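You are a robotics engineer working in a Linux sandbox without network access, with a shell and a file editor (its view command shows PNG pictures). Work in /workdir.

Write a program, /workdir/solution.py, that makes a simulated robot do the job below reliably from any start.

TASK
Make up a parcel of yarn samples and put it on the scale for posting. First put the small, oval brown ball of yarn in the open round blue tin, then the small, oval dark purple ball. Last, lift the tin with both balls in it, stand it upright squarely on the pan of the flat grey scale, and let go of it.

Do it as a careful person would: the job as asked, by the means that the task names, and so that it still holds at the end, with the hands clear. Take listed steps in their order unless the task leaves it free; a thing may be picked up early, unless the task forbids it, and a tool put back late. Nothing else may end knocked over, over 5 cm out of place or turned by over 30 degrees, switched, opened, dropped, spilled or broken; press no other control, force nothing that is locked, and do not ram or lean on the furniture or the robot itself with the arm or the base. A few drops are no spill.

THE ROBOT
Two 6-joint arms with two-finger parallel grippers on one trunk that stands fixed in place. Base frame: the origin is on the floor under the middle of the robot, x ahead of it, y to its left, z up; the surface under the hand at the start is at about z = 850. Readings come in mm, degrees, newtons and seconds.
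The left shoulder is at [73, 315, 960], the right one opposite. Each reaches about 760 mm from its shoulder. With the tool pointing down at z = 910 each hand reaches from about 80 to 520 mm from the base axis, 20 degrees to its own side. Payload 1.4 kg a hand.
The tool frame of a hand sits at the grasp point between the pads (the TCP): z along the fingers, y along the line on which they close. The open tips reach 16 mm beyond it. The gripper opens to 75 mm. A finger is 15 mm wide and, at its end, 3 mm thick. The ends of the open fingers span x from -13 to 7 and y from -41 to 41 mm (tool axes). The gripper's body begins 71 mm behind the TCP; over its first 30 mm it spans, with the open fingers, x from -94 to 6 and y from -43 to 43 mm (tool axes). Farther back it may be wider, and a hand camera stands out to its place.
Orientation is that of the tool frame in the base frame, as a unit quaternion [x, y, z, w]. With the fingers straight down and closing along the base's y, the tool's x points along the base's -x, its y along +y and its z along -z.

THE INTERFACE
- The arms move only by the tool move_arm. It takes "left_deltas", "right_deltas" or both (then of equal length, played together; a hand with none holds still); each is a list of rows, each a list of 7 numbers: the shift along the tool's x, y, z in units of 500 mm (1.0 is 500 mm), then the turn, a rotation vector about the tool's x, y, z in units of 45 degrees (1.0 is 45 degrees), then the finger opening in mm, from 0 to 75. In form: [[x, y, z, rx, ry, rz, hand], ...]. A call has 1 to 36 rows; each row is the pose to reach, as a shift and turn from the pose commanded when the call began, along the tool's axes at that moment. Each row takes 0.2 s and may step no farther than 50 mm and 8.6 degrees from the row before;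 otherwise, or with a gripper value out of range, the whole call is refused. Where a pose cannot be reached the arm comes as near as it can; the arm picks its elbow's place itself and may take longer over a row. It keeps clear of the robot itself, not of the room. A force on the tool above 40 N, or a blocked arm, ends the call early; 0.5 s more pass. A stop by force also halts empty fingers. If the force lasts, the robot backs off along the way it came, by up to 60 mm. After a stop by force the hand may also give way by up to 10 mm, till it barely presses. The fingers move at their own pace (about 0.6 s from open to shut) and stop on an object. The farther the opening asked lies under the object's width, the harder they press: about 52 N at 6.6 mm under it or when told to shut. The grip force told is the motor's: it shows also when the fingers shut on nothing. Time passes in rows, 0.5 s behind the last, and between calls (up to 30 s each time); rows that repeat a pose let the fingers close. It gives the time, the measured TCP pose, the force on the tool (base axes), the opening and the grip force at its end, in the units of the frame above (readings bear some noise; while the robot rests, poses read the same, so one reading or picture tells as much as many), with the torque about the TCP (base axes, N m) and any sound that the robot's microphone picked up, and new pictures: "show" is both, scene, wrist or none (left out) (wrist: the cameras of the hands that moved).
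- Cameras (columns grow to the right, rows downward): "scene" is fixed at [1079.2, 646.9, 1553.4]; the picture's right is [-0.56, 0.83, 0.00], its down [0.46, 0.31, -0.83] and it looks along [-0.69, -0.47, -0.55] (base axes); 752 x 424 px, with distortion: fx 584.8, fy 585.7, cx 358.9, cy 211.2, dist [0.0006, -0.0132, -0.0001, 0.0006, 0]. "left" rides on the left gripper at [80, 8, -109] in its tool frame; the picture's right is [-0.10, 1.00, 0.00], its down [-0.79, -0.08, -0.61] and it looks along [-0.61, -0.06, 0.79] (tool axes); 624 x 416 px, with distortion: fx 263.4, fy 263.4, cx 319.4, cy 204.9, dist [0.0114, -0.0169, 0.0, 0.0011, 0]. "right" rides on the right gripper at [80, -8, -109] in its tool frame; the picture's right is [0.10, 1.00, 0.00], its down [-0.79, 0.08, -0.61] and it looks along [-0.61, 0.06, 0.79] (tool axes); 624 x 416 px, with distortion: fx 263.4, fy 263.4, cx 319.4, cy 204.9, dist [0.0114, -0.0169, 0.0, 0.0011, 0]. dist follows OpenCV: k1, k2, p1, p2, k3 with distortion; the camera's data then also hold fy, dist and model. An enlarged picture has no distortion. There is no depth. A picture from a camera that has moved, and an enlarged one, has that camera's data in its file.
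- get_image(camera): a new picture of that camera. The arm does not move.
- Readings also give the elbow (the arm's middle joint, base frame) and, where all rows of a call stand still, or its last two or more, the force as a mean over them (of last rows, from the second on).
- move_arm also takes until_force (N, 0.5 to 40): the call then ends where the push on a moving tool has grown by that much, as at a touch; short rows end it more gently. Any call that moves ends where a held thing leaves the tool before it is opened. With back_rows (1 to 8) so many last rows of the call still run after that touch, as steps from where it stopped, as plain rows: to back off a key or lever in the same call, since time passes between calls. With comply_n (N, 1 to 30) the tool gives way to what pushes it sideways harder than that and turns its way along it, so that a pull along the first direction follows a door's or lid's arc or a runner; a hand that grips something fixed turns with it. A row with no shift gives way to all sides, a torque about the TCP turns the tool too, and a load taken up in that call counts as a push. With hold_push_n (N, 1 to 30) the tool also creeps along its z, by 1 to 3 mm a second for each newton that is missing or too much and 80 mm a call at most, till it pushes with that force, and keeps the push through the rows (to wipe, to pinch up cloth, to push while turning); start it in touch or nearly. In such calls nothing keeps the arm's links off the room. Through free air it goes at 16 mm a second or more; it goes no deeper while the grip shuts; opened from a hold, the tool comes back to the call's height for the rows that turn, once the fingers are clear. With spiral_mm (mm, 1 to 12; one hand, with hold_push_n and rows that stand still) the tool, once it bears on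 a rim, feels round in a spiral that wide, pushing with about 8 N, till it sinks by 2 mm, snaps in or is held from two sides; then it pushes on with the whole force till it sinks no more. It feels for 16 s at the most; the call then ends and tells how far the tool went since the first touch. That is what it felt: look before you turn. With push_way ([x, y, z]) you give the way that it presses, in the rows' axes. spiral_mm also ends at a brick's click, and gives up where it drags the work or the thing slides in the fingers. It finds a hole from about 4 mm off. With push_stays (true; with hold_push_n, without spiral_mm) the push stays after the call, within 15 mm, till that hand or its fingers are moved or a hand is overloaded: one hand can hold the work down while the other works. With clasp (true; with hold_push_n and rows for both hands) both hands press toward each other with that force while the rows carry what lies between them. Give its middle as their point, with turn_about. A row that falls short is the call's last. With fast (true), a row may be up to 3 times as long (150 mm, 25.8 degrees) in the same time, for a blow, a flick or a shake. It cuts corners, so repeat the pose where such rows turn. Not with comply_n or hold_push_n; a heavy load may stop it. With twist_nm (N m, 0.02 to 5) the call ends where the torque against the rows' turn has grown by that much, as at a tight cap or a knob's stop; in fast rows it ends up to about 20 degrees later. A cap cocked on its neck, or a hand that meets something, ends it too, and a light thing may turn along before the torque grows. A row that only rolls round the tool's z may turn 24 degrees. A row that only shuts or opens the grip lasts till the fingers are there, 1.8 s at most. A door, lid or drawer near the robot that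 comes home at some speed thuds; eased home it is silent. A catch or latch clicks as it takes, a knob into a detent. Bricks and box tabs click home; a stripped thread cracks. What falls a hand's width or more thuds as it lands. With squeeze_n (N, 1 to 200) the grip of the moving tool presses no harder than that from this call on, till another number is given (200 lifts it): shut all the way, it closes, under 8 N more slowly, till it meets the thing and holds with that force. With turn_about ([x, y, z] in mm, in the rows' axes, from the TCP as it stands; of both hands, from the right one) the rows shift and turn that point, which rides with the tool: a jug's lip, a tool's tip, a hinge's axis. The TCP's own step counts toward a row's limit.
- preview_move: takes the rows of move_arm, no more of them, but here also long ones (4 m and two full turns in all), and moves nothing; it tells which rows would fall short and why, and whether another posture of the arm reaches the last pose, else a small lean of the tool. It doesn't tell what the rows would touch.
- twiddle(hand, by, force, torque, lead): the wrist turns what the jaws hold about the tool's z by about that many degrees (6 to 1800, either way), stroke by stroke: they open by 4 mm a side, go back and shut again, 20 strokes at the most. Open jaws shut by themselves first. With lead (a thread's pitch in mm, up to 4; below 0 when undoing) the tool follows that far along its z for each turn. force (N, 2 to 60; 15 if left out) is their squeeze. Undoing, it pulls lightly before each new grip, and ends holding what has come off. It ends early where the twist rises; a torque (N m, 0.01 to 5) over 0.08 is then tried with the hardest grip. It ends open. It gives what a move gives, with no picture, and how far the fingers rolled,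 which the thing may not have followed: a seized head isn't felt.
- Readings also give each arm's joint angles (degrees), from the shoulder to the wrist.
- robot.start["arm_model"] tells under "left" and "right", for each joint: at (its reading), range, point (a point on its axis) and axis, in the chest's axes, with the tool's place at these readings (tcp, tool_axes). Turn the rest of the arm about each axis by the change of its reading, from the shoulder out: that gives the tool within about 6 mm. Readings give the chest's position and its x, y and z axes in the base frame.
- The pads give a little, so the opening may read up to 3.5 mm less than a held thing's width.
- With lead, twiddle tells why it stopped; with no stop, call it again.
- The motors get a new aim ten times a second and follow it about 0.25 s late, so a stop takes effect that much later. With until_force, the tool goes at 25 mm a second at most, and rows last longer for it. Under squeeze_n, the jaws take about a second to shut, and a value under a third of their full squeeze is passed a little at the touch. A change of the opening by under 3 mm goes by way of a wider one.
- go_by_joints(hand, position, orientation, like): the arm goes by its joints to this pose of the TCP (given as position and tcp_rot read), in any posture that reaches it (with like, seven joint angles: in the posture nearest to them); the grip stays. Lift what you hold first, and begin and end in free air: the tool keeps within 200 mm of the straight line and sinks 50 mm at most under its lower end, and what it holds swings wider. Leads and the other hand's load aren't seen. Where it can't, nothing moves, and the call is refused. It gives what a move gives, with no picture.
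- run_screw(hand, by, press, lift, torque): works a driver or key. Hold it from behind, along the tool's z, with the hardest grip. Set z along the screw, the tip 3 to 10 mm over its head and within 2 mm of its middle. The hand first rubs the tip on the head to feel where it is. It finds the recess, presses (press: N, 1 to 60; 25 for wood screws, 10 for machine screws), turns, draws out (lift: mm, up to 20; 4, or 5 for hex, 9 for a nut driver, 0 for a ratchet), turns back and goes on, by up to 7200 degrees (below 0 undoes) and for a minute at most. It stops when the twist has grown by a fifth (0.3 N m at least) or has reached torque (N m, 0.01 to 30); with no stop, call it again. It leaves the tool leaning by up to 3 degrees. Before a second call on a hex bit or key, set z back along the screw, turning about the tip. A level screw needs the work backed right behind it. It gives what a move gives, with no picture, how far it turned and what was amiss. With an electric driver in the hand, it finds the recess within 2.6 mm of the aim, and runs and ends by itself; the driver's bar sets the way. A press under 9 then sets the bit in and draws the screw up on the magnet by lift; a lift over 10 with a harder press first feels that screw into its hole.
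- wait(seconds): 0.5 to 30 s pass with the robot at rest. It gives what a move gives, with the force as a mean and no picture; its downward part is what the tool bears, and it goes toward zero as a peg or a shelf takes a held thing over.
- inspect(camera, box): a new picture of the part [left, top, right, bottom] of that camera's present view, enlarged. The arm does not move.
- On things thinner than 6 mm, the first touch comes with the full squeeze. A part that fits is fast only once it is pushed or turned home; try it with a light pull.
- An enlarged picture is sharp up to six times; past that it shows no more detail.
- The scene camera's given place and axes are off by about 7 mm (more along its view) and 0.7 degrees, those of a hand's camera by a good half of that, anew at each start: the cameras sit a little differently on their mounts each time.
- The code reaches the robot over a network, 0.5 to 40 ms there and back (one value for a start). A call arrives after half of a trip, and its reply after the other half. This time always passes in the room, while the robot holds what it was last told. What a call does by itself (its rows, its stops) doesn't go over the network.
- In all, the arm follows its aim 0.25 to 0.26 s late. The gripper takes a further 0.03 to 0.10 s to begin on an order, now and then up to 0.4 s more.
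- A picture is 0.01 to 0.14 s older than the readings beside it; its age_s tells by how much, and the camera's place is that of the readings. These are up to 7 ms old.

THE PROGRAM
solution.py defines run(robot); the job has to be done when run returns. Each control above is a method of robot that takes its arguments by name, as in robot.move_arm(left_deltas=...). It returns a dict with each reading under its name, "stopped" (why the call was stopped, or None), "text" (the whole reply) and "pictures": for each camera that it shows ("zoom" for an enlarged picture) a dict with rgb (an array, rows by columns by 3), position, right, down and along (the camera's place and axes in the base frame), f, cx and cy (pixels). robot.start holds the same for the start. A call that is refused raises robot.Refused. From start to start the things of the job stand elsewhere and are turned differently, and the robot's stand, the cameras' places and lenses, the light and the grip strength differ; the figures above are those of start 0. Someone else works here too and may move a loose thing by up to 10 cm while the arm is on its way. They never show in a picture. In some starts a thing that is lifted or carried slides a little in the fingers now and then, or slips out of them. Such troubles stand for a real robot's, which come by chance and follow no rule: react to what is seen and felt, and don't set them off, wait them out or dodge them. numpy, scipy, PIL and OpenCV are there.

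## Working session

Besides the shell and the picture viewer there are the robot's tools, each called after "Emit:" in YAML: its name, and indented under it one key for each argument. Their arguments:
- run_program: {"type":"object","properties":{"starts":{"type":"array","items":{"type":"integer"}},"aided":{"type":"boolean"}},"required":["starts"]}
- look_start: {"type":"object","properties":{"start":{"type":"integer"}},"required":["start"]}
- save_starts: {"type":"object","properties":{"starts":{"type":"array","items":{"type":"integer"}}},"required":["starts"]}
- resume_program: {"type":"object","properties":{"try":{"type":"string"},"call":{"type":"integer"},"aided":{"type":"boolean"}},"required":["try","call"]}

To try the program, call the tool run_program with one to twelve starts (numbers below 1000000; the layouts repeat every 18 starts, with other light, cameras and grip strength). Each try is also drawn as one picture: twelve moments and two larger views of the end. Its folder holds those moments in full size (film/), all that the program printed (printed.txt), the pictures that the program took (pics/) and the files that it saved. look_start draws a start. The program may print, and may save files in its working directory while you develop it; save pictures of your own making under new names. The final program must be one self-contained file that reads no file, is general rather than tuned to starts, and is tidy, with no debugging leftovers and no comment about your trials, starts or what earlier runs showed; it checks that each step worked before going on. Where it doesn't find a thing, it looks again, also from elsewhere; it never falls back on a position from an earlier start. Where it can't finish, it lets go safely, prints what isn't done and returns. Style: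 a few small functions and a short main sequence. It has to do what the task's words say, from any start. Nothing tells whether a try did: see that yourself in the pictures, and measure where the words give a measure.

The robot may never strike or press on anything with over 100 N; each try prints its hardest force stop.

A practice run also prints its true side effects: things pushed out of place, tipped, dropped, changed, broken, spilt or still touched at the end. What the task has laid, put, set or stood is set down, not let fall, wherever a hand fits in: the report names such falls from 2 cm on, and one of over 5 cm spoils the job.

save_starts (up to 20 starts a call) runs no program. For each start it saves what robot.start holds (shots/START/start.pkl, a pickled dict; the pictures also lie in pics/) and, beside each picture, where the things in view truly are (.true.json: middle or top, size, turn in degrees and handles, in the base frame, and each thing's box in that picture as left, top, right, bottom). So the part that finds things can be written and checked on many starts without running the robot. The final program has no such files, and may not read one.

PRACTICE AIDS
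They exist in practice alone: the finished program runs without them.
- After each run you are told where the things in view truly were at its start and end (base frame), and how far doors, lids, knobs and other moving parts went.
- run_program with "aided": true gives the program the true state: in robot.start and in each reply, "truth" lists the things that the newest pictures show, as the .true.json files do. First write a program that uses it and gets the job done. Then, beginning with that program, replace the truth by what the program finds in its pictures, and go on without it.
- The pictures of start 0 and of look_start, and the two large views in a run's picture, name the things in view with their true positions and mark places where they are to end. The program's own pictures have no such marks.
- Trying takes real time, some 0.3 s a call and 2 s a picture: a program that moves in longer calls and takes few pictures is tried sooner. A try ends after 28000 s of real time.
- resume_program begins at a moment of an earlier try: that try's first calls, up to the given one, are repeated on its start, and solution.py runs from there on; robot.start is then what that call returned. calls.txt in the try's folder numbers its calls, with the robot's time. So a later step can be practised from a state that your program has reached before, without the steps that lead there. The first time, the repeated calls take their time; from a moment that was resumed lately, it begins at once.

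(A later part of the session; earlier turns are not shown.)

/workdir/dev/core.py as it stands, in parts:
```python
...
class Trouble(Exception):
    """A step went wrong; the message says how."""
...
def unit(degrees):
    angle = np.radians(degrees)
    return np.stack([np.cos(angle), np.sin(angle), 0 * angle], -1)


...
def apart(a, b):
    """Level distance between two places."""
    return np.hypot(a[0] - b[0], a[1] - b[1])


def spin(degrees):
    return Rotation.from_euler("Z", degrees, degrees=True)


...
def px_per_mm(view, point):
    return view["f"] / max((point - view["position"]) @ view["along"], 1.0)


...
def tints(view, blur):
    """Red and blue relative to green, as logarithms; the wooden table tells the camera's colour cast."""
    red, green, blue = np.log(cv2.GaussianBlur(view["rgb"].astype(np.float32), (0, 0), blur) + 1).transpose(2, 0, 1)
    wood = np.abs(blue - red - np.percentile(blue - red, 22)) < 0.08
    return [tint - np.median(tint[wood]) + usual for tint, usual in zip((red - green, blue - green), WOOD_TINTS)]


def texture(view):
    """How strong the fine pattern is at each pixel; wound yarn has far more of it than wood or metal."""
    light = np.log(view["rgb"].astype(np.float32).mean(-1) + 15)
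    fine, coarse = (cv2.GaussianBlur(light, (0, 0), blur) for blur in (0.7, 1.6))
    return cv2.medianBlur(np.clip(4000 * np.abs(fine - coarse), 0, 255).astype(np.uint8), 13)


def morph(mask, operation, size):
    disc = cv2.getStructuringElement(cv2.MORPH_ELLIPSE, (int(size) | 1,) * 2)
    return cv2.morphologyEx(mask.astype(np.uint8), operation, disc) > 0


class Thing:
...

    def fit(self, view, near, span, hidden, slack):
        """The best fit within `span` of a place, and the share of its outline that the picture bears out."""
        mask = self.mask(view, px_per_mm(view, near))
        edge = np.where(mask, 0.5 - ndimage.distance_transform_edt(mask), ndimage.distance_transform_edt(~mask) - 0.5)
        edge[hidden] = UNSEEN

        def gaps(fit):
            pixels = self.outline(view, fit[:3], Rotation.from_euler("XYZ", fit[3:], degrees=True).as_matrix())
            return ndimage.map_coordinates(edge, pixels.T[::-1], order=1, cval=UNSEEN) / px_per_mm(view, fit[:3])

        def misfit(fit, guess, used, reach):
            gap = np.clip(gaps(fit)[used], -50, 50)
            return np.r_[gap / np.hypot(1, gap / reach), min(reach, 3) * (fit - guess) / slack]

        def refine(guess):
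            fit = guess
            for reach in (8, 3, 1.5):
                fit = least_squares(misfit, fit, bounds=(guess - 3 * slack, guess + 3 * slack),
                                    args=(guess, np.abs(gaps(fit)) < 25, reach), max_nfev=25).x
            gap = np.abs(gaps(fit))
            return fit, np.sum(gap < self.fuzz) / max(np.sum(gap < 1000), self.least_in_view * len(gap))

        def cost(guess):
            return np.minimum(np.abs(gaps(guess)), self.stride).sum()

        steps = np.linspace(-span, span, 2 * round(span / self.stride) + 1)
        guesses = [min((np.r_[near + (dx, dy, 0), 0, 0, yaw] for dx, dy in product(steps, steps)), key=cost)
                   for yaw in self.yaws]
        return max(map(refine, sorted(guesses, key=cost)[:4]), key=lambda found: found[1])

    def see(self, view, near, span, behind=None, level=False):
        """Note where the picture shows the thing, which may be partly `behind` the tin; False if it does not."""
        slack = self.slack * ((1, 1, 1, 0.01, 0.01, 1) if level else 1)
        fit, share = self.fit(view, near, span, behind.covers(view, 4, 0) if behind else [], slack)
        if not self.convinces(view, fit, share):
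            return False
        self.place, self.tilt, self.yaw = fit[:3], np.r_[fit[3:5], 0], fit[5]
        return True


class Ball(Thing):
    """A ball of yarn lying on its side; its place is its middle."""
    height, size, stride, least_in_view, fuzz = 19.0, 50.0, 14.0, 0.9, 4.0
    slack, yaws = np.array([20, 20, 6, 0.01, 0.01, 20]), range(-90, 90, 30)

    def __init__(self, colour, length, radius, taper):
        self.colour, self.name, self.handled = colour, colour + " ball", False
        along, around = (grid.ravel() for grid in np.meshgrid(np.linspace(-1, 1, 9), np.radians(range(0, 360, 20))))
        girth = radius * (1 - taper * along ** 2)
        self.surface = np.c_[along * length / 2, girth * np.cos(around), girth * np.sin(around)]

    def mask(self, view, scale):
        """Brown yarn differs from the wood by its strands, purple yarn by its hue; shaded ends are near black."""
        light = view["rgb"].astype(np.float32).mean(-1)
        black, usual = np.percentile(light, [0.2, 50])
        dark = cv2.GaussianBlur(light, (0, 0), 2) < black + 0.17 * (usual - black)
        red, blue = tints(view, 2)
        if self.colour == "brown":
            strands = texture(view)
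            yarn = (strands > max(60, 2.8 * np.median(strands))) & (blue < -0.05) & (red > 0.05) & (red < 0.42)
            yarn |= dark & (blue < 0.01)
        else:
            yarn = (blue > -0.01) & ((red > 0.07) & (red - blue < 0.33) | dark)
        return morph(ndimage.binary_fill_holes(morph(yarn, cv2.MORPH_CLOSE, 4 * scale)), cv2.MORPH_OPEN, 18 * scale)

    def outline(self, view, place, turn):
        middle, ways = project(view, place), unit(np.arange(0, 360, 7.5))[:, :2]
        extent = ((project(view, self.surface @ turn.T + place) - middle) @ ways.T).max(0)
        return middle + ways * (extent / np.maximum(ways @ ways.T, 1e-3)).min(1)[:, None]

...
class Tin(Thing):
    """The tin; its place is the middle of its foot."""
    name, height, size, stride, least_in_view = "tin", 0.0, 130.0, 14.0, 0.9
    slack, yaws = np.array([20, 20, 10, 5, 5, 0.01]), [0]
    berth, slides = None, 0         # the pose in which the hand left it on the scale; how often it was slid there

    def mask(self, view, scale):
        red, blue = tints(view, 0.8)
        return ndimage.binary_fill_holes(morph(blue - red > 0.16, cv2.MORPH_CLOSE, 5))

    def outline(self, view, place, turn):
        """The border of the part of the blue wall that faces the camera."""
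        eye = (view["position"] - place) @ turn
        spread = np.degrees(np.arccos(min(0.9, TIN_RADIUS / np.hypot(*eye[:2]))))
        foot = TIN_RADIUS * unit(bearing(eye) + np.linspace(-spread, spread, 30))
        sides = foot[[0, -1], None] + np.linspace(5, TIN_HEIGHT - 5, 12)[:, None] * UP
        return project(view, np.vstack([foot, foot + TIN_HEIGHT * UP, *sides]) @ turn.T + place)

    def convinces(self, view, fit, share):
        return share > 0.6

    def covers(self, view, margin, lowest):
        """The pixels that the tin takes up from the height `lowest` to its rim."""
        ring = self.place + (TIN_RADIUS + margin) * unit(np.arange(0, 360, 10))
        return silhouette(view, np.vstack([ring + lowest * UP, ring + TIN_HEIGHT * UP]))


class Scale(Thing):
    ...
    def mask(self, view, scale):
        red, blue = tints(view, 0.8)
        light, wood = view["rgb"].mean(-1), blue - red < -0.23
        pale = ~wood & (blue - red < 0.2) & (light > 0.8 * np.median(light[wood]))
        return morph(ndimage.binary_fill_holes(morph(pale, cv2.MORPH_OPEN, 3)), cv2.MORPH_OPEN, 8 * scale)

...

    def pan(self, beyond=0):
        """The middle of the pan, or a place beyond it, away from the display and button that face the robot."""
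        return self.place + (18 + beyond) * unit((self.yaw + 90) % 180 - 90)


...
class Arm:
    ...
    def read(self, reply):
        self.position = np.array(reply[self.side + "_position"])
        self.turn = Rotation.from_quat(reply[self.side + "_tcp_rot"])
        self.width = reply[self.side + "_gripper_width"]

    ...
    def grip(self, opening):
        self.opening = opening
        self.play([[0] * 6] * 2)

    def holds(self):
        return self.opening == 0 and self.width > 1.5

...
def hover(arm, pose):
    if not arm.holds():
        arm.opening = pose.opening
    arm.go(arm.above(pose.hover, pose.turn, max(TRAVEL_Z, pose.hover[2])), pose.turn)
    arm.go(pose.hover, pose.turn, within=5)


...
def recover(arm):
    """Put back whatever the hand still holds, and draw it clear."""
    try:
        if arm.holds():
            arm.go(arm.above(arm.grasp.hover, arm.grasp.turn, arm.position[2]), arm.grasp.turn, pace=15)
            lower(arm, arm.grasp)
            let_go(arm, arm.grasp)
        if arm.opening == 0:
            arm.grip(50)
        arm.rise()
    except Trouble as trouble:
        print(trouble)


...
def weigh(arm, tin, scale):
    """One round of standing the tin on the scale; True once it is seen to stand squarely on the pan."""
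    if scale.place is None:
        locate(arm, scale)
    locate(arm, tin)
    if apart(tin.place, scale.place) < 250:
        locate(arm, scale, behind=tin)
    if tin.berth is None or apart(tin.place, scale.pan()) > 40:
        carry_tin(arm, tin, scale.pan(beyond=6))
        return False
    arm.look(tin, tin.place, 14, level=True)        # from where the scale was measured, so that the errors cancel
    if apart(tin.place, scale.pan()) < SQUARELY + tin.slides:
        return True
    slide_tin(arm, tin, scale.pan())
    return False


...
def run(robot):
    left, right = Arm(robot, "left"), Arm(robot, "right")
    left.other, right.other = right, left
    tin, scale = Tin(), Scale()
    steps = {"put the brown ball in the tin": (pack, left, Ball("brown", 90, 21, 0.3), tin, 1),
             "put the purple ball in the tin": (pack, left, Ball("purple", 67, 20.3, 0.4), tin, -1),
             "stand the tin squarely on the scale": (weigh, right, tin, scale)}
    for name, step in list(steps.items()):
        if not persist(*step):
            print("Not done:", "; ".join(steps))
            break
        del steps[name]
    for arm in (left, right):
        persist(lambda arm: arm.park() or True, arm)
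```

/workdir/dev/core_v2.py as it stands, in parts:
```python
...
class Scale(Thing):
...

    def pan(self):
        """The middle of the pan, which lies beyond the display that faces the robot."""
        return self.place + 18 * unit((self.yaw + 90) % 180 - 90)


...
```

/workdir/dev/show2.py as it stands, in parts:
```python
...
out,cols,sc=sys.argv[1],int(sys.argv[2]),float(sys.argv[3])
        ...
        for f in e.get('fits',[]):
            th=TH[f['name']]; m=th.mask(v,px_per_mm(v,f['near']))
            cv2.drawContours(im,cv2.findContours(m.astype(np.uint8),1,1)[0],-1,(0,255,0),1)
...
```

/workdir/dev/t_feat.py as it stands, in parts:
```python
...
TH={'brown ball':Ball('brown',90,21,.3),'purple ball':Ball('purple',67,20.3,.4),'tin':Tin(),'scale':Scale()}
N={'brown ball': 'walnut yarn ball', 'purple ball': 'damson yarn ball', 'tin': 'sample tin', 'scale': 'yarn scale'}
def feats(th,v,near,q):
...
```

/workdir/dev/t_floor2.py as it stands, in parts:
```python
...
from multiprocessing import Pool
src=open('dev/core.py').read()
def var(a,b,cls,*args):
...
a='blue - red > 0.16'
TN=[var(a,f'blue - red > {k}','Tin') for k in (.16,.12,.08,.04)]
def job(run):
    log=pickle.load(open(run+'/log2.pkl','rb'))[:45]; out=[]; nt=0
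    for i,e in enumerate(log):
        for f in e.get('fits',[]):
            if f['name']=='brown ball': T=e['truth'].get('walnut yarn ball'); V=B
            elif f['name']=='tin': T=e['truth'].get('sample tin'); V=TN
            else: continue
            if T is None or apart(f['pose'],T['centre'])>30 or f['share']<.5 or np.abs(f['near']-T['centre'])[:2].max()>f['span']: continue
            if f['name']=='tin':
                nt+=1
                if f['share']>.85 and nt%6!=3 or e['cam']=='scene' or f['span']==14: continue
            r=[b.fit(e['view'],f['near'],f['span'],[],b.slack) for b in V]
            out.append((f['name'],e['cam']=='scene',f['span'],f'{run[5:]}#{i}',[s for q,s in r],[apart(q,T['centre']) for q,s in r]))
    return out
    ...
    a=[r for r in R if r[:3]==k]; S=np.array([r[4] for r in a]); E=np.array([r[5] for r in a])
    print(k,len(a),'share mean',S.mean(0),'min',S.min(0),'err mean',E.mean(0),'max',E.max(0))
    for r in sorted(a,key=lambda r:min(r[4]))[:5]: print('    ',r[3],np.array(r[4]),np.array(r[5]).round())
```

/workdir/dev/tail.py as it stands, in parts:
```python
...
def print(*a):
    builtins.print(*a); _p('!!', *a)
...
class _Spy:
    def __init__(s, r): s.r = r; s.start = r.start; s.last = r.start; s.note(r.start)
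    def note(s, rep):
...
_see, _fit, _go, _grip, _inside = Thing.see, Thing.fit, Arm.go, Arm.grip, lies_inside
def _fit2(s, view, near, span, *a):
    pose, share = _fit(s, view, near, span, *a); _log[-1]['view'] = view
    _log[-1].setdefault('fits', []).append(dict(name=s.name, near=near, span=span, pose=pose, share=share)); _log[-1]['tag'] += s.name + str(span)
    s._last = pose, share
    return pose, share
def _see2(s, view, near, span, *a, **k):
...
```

```bash
cd /workdir && cat > dev/t_floor3.py <<'EOF'
import sys,pickle,glob,re,time; sys.path.insert(0,'dev')
from core import *
from multiprocessing import Pool
src=open('dev/core.py').read()
def var(a,b,cls,*args):
    assert a in src; ns={}; exec(src.replace(a,b),ns); return ns[cls](*args)
a='max(60, 2.8 * np.median(strands))'
B=[var(a,x,'Ball','brown',90,21,.3) for x in [a,'58','85','100']]
a='blue - red > 0.16'
TN=[var(a,f'blue - red > {k}','Tin') for k in (.16,.10,.07)]
def job(run):
    log=pickle.load(open(run+'/log2.pkl','rb'))[:60]; out=[]; nt=0
    for i,e in enumerate(log):
        for f in e.get('fits',[]):
            if f['name']=='brown ball': T=e['truth'].get('walnut yarn ball'); V=B
            elif f['name']=='tin': T=e['truth'].get('sample tin'); V=TN
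            else: continue
            if T is None or apart(f['pose'],T['centre'])>30 or f['share']<.5 or np.abs(f['near']-T['centre'])[:2].max()>max(f['span'],40): continue
            if f['name']=='tin' and not(e['cam']=='scene' or f['span']==14) or f['span']==25: continue
            r=[b.fit(e['view'],f['near'],f['span'],[],b.slack*((1,1,1,.01,.01,1) if f['span']==14 else 1)) for b in V]
            ref=np.array(T['centre'])
            if f['span']==14:
                s=log[i-1]['fits'][0]['pose']; ref=ref-np.array(e['truth']['yarn scale']['centre'])-(18,0,54)+s[:3]+18*unit((s[5]+90)%180-90)
            out.append((f['name'],e['cam']=='scene',f['span'],f'{run[5:]}#{i}',[s for q,s in r],[(q[:3]-ref)[:2] for q,s in r]))
    return out
runs=sorted(r for g in sys.argv[1:] for r in glob.glob('runs/'+g))
R=sum(Pool(2).map(job,runs,1),[])
np.set_printoptions(suppress=True,precision=2,linewidth=200)
for k in sorted({r[:3] for r in R}):
    a=[r for r in R if r[:3]==k]; S=np.array([r[4] for r in a]); E=np.array([r[5] for r in a])
    print(k,len(a),'share mean',S.mean(0),'min',S.min(0),'err mean',E.mean(0).ravel(),'std',E.std(0).ravel())
    for r in sorted(a,key=lambda r:r[4][0])[:7]: print('    ',r[3],np.array(r[4]),np.array(r[5]).round().ravel())
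EOF
time python dev/t_floor3.py '011*' '013*'
```

```text
('brown ball', False, 90) 24 share mean [0.89 0.88 0.77 0.6 ] min [0.62 0.6  0.23 0.21] err mean [ -9.76   1.17  -9.79   1.24  -9.56  -1.28 -13.35  -3.24] std [ 5.14  3.94  5.06  4.17 11.86  5.39 17.83  6.39]
     013_start41#23 [0.62 0.6  0.83 0.79] [-15.   6. -10.   5.  -7.   3.  -2.   1.]
     013_start41#24 [0.71 0.71 1.   1.  ] [-14.   2. -15.   2.  -9.   2.  -4.  -1.]
     013_start45#8 [0.77 0.94 0.96 0.67] [-5.  2. -8.  5. -2.  2.  3. -1.]
     013_start37#8 [0.79 0.6  0.98 1.  ] [ -9.  -8.  -6.  -9.  -9.  -8.  -6. -10.]
     013_start39#5 [0.79 0.81 0.67 0.42] [-12.   6. -10.   5.  -6.   3. -35.   4.]
     013_start40#4 [0.81 0.81 1.   0.96] [-5. -1. -5. -0. -1. -3.  5. -5.]
     013_start43#4 [0.85 0.81 0.69 0.29] [-8. -1. -7. -2.  1. -8. -5.  3.]
('brown ball', True, 100) 13 share mean [0.85 0.84 0.87 0.8 ] min [0.56 0.56 0.58 0.35] err mean [1.83 6.04 2.6  6.27 0.91 7.48 2.09 8.41] std [ 6.44 13.13  8.09 13.38  6.   11.4  10.86 12.33]
     011_start31#5 [0.56 0.56 0.62 0.35] [12. 15. 22. 15. 13. 12. 36. 24.]
     013_start41#5 [0.56 0.56 0.62 0.62] [ -1. -18.  -1. -18.  -3.  -8.  -4.  -9.]
     011_start37#7 [0.6  0.6  0.58 0.56] [-6. 24. -6. 24. -5. 23. -5. 22.]
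     013_start37#7 [0.6  0.6  0.58 0.58] [-6. 25. -7. 25. -6. 24. -6. 21.]
     011_start11#4 [0.94 0.94 0.92 0.79] [ 5. 13.  5. 17.  4. 20.  4. 22.]
     013_start44#4 [0.94 0.94 1.   0.98] [ 2.  3.  2.  3. -0.  4. -2.  5.]
     011_start26#5 [0.96 0.96 1.   0.98] [ 5. -5.  6. -6.  3. -1.  2. -2.]
('tin', False, 14) 46 share mean [0.85 0.87 0.87] min [0.68 0.75 0.65] err mean [3.62 0.39 2.38 0.26 1.6  0.17] std [0.75 0.54 0.63 0.48 0.75 0.48]
     011_start25#24 [0.68 0.75 0.76] [3. 0. 2. 0. 0. 0.]
     011_start25#27 [0.68 0.8  0.71] [6. 2. 3. 1. 3. 1.]
     011_start35#32 [0.74 0.83 0.85] [3. 0. 3. 0. 2. 0.]
     013_start43#24 [0.75 0.77 0.65] [ 3.  1.  2.  1. -0. -0.]
     013_start38#30 [0.76 0.76 0.77] [4. 1. 2. 1. 2. 0.]
     013_start39#28 [0.76 0.79 0.82] [4. 1. 2. 1. 1. 1.]
     011_start26#27 [0.77 0.76 0.77] [4. 1. 2. 1. 2. 1.]
('tin', True, 100) 22 share mean [0.9  0.93 0.94] min [0.74 0.79 0.83] err mean [ 1.56  0.09  1.94 -0.15  2.32  0.1 ] std [ 8.18 10.55  8.18  9.87  8.12  9.78]
     013_start46#0 [0.74 0.79 0.83] [15. 10. 15. 12. 16. 13.]
     013_start48#11 [0.83 0.9  0.92] [ 15. -17.  15. -16.  16. -14.]
     013_start39#0 [0.85 0.87 0.88] [ -4. -15.  -3. -14.  -3. -14.]
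     013_start48#4 [0.87 0.93 0.93] [ 15. -17.  15. -17.  15. -16.]
     011_start37#4 [0.88 0.88 0.9 ] [-2. 16. -3. 15. -3. 14.]
     013_start37#4 [0.88 0.88 0.9 ] [-2. 16. -3. 15. -3. 14.]
     011_start29#0 [0.89 0.94 0.94] [-9.  0. -9.  1. -9.  2.]
real	1m19.948s
user	2m30.593s
sys	0m3.056s
```

```bash
cd /workdir && cp dev/core.py dev/core_v3.py && python - <<'EOF'
s=open('dev/core.py').read()
def rep(a,b):
    global s
    assert s.count(a)==1,(s.count(a),a)
    s=s.replace(a,b)
rep('''    def fit(self, view, near, span, hidden, slack):
        """The best fit within `span` of a place, and the share of its outline that the picture bears out."""
        mask = self.mask(view, px_per_mm(view, near))
''','''    def fit(self, view, mask, near, span, hidden, slack):
        """The best fit within `span` of a place, and the share of its outline that the mask bears out."""
''')
rep('''        fit, share = self.fit(view, near, span, behind.covers(view, 4, 0) if behind else [], slack)
''','''        hidden = behind.covers(view, 4, 0) if behind else []
        fits = [self.fit(view, mask, near, span, hidden, slack) for mask in self.masks(view, px_per_mm(view, near))]
        fit, share = max(fits, key=lambda found: found[1])
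''')
old=s[s.index('    def mask(self, view, scale):\n        """Brown yarn'):s.index('    def outline(self, view, place, turn):\n        middle, ways')]
rep(old,'''    def masks(self, view, scale):
        """Purple yarn differs from the wood by its hue, brown by its strands, seen softly or sharply; ends are dark."""
        light = view["rgb"].astype(np.float32).mean(-1)
        black, usual = np.percentile(light, [0.2, 50])
        dark = cv2.GaussianBlur(light, (0, 0), 2) < black + 0.17 * (usual - black)
        red, blue = tints(view, 2)
        if self.colour == "brown":
            strands = texture(view) * ((blue < -0.05) & (red > 0.05) & (red < 0.42))
            yarns = [(strands > least) | dark & (blue < 0.01) for least in (58, 88)]
        else:
            yarns = [(blue > -0.01) & ((red > 0.07) & (red - blue < 0.33) | dark)]
        for yarn in yarns:
            yield morph(ndimage.binary_fill_holes(morph(yarn, cv2.MORPH_CLOSE, 4 * scale)), cv2.MORPH_OPEN, 18 * scale)

''')
rep('''    def mask(self, view, scale):
        red, blue = tints(view, 0.8)
        return ndimage.binary_fill_holes(morph(blue - red > 0.16, cv2.MORPH_CLOSE, 5))
''','''    def masks(self, view, scale):
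        red, blue = tints(view, 0.8)
        yield ndimage.binary_fill_holes(morph(blue - red > 0.1, cv2.MORPH_CLOSE, 5))
''')
rep('''    def mask(self, view, scale):
        red, blue = tints(view, 0.8)
        light''','''    def masks(self, view, scale):
        red, blue = tints(view, 0.8)
        light''')
rep('''        return morph(ndimage.binary_fill_holes(morph(pale''','''        yield morph(ndimage.binary_fill_holes(morph(pale''')
rep('''    def pan(self, beyond=0):
        """The middle of the pan, or a place beyond it, away from the display and button that face the robot."""
        return self.place + (18 + beyond) * unit((self.yaw + 90) % 180 - 90)
''','''    def pan(self):
        """The middle of the pan, which lies beyond the display and button that face the robot."""
        return self.place + 20.5 * unit((self.yaw + 90) % 180 - 90)
''')
rep('scale.pan(beyond=6)','scale.pan()')
open('dev/core.py','w').write(s)
t=open('dev/tail.py').read()
t=t.replace('''def _fit2(s, view, near, span, *a):
    pose, share = _fit(s, view, near, span, *a); _log[-1]['view'] = view
    _log[-1].setdefault('fits', []).append(dict(name=s.name, near=near, span=span, pose=pose, share=share)); _log[-1]['tag'] += s.name + str(span)
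    s._last = pose, share
    return pose, share''','''def _fit2(s, view, mask, near, span, *a):
    pose, share = _fit(s, view, mask, near, span, *a); _log[-1]['view'] = view
    if share > _log[-1].get('fits', [dict(share=-1)])[0]['share']:
        _log[-1].update(fits=[dict(name=s.name, near=near, span=span, pose=pose, share=share, mask=np.packbits(mask))], tag=s.name + str(span))
        s._last = pose, share
    return pose, share''')
open('dev/tail.py','w').write(t)
t=open('dev/show2.py').read()
t=t.replace("m=th.mask(v,px_per_mm(v,f['near']))","m=np.unpackbits(f['mask'])[:im.shape[0]*im.shape[1]].reshape(im.shape[:2]) if 'mask' in f else next(th.masks(v,px_per_mm(v,f['near'])))")
open('dev/show2.py','w').write(t)
EOF
awk 'length>120' dev/core.py; cat > dev/t_see.py <<'EOF'
# replay logged views through see(): misses of things in view, and false finds
import sys,pickle,glob,re,time; sys.path.insert(0,'dev')
from core import *
from multiprocessing import Pool
MK={'brown ball':lambda:Ball('brown',90,21,.3),'purple ball':lambda:Ball('purple',67,20.3,.4),'tin':Tin,'scale':Scale}
N={'brown ball': 'walnut yarn ball', 'purple ball': 'damson yarn ball', 'tin': 'sample tin', 'scale': 'yarn scale'}
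pat=sys.argv[1]
def job(run):
    log=pickle.load(open(run+'/log2.pkl','rb'))[:60]; out=[]
    for i,e in enumerate(log):
        if e['tag']=='sweep': todo=[(n,np.r_[e['near'][:2],850+MK[n]().height],100 if e['cam']=='scene' else 90) for n in MK]
        else: todo=[(f['name'],f['near'],f['span']) for f in e.get('fits',[])]
        for n,near,span in todo:
            if not re.search(pat,n): continue
            th=MK[n](); T=e['truth'].get(N[n]); c=T['centre'] if T else (0,0); got=[]
            cv=th.convinces; th.convinces=lambda v,f,s:(got.append((f,s)),cv(v,f,s))[1]
            ok=th.see(e['view'],near,span); f,s=got[0]
            out.append((n,e['cam']=='scene',f'{run[5:]}#{i}',round(float(s),2),bool(ok),apart(f,c),np.abs(near[:2]-c[:2]).max()<max(span-25,25) and e['tag']!='sweep',f[:2].round()))
    return out
runs=sorted(r for g in sys.argv[2:] for r in glob.glob('runs/'+g))
R=sum(Pool(2).map(job,runs,1),[])
for k in sorted({r[:2] for r in R}):
    a=[r for r in R if r[:2]==k]
    print(k,len(a),'\n  weakest true',[(r[2],r[3],r[4]) for r in sorted((r for r in a if r[6]),key=lambda r:r[3]*r[4])[:5]],'\n  false',[(r[2],r[3],r[7].tolist()) for r in a if r[4] and r[5]>70],'\n  strongest rejected false',sorted(r[3] for r in a if not r[4] and r[5]>70)[-4:])
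EOF
time python dev/t_see.py 'brown|tin' '012*' '013*' 011_start37
```

```text
('brown ball', False) 124 
  weakest true [('013_start39#5', 0.81, True), ('013_start43#4', 0.81, True), ('013_start47#5', 0.92, True), ('013_start44#5', 0.96, True), ('013_start45#8', 0.96, True)] 
  false [('012_start39#24', 0.66, [310.0, 278.0])] 
  strongest rejected false [0.79, 0.79, 0.81, 0.81]
('brown ball', True) 163 
  weakest true [('011_start37#7', 0.6, True), ('013_start37#7', 0.6, True), ('013_start41#5', 0.6, True), ('013_start44#4', 1.0, True), ('013_start45#7', 1.0, True)] 
  false [] 
  strongest rejected false [0.65, 0.67, 0.73, 0.75]
('tin', False) 247 
  weakest true [('013_start39#10', 0.73, True), ('013_start39#1', 0.74, True), ('013_start39#2', 0.74, True), ('011_start37#16', 0.76, True), ('013_start39#16', 0.76, True)] 
  false [] 
  strongest rejected false [0.29, 0.3, 0.31, 0.33]
('tin', True) 154 
  weakest true [('011_start37#4', 0.88, True), ('013_start37#4', 0.88, True), ('013_start47#0', 0.92, True), ('013_start48#4', 0.93, True), ('013_start38#4', 0.94, True)] 
  false [] 
  strongest rejected false [0.37, 0.37, 0.38, 0.38]
real	4m0.647s
user	7m43.323s
sys	0m7.541s
```

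```bash
cd /workdir && python - <<'EOF'
import sys,pickle; sys.path.insert(0,'dev')
from core import *
e=pickle.load(open('runs/012_start39/log2.pkl','rb'))[24]; v=e['view']; near=np.r_[e['near'][:2],869]
b=Ball('brown',90,21,.3); print(near,b.see(v,near,90),b.place,b.yaw)
im=cv2.convertScaleAbs(v['rgb'][:,:,::-1].copy(),alpha=1.3)
for m,c in zip(b.masks(v,px_per_mm(v,near)),((0,255,0),(255,255,0))): cv2.drawContours(im,cv2.findContours(m.astype(np.uint8),1,1)[0],-1,c,1)
for u in b.outline(v,b.place,spin(b.yaw).as_matrix()): cv2.circle(im,tuple(u.round().astype(int)),2,(0,0,255),-1)
cv2.imwrite('dev/a.png',im)
EOF
```

```text
[411.94543208 282.09011421 869.        ] True [310.45534581 277.80344169 863.99317163] -88.57006244278597
```

View /workdir/dev/a.png

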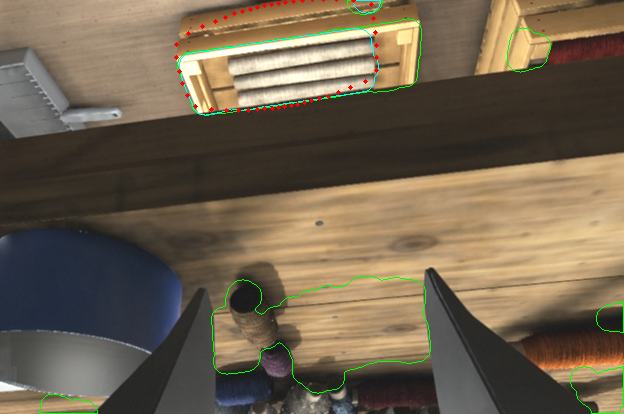

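```bash
cd /workdir && grep -h "grip 0" runs/01[013]_*/full.txt | awk '{print int($3)}' | sort -n | uniq -c | awk '{printf "%s:%s ", $2, $1}'; echo; grep -h "^[0-9].* [lr] \[" runs/01[013]_*/full.txt | awk '{w=$NF; if (w<49) print int(w)}' | sort -n | uniq -c | awk '{printf "%s:%s ", $2, $1}'
```

```text
2:12 3:12 4:22 5:21 6:7 7:1 21:13 22:40 23:16 24:1 
0:4 2:35 3:33 4:54 5:47 6:23 21:111 22:349 23:105 
```

```bash
cd /workdir && python - <<'EOF'
s=open('dev/core.py').read()
def rep(a,b):
    global s
    assert s.count(a)==1,(s.count(a),a)
    s=s.replace(a,b)
rep('''    slack, yaws = np.array([20, 20, 6, 0.01, 0.01, 20]), range(-90, 90, 30)
''','''    slack, yaws = np.array([20, 20, 6, 0.01, 0.01, 20]), range(-90, 90, 30)
    widths = (12, 60)               # the finger openings between which it is held
''')
rep('''    slack, yaws = np.array([20, 20, 10, 5, 5, 0.01]), [0]
''','''    slack, yaws = np.array([20, 20, 10, 5, 5, 0.01]), [0]
    widths = (1.5, 12)              # the finger openings between which its wall is held
''')
rep('''    if not arm.holds():
        raise Trouble(f"the fingers missed the {thing.name}")
''','''    if not thing.widths[0] < arm.width < thing.widths[1]:
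        arm.grip(grasp.opening)
        raise Trouble(f"the fingers missed the {thing.name}")
''')
rep('''        except Trouble as trouble:
            print(trouble)
            recover(arm)''','''        except (Trouble, arm.robot.Refused) as trouble:
            print(trouble)
            recover(arm)''')
open('dev/core.py','w').write(s)
t=open('dev/tail.py').read()
t=t.replace("s.r = r; s.start = r.start;","s.r = r; s.Refused = r.Refused; s.start = r.start;")
open('dev/tail.py','w').write(t)
EOF
cat dev/core.py dev/tail.py > solution.py && python -c "import solution" && awk 'length>120' dev/core.py
```

```text
(no output)
```

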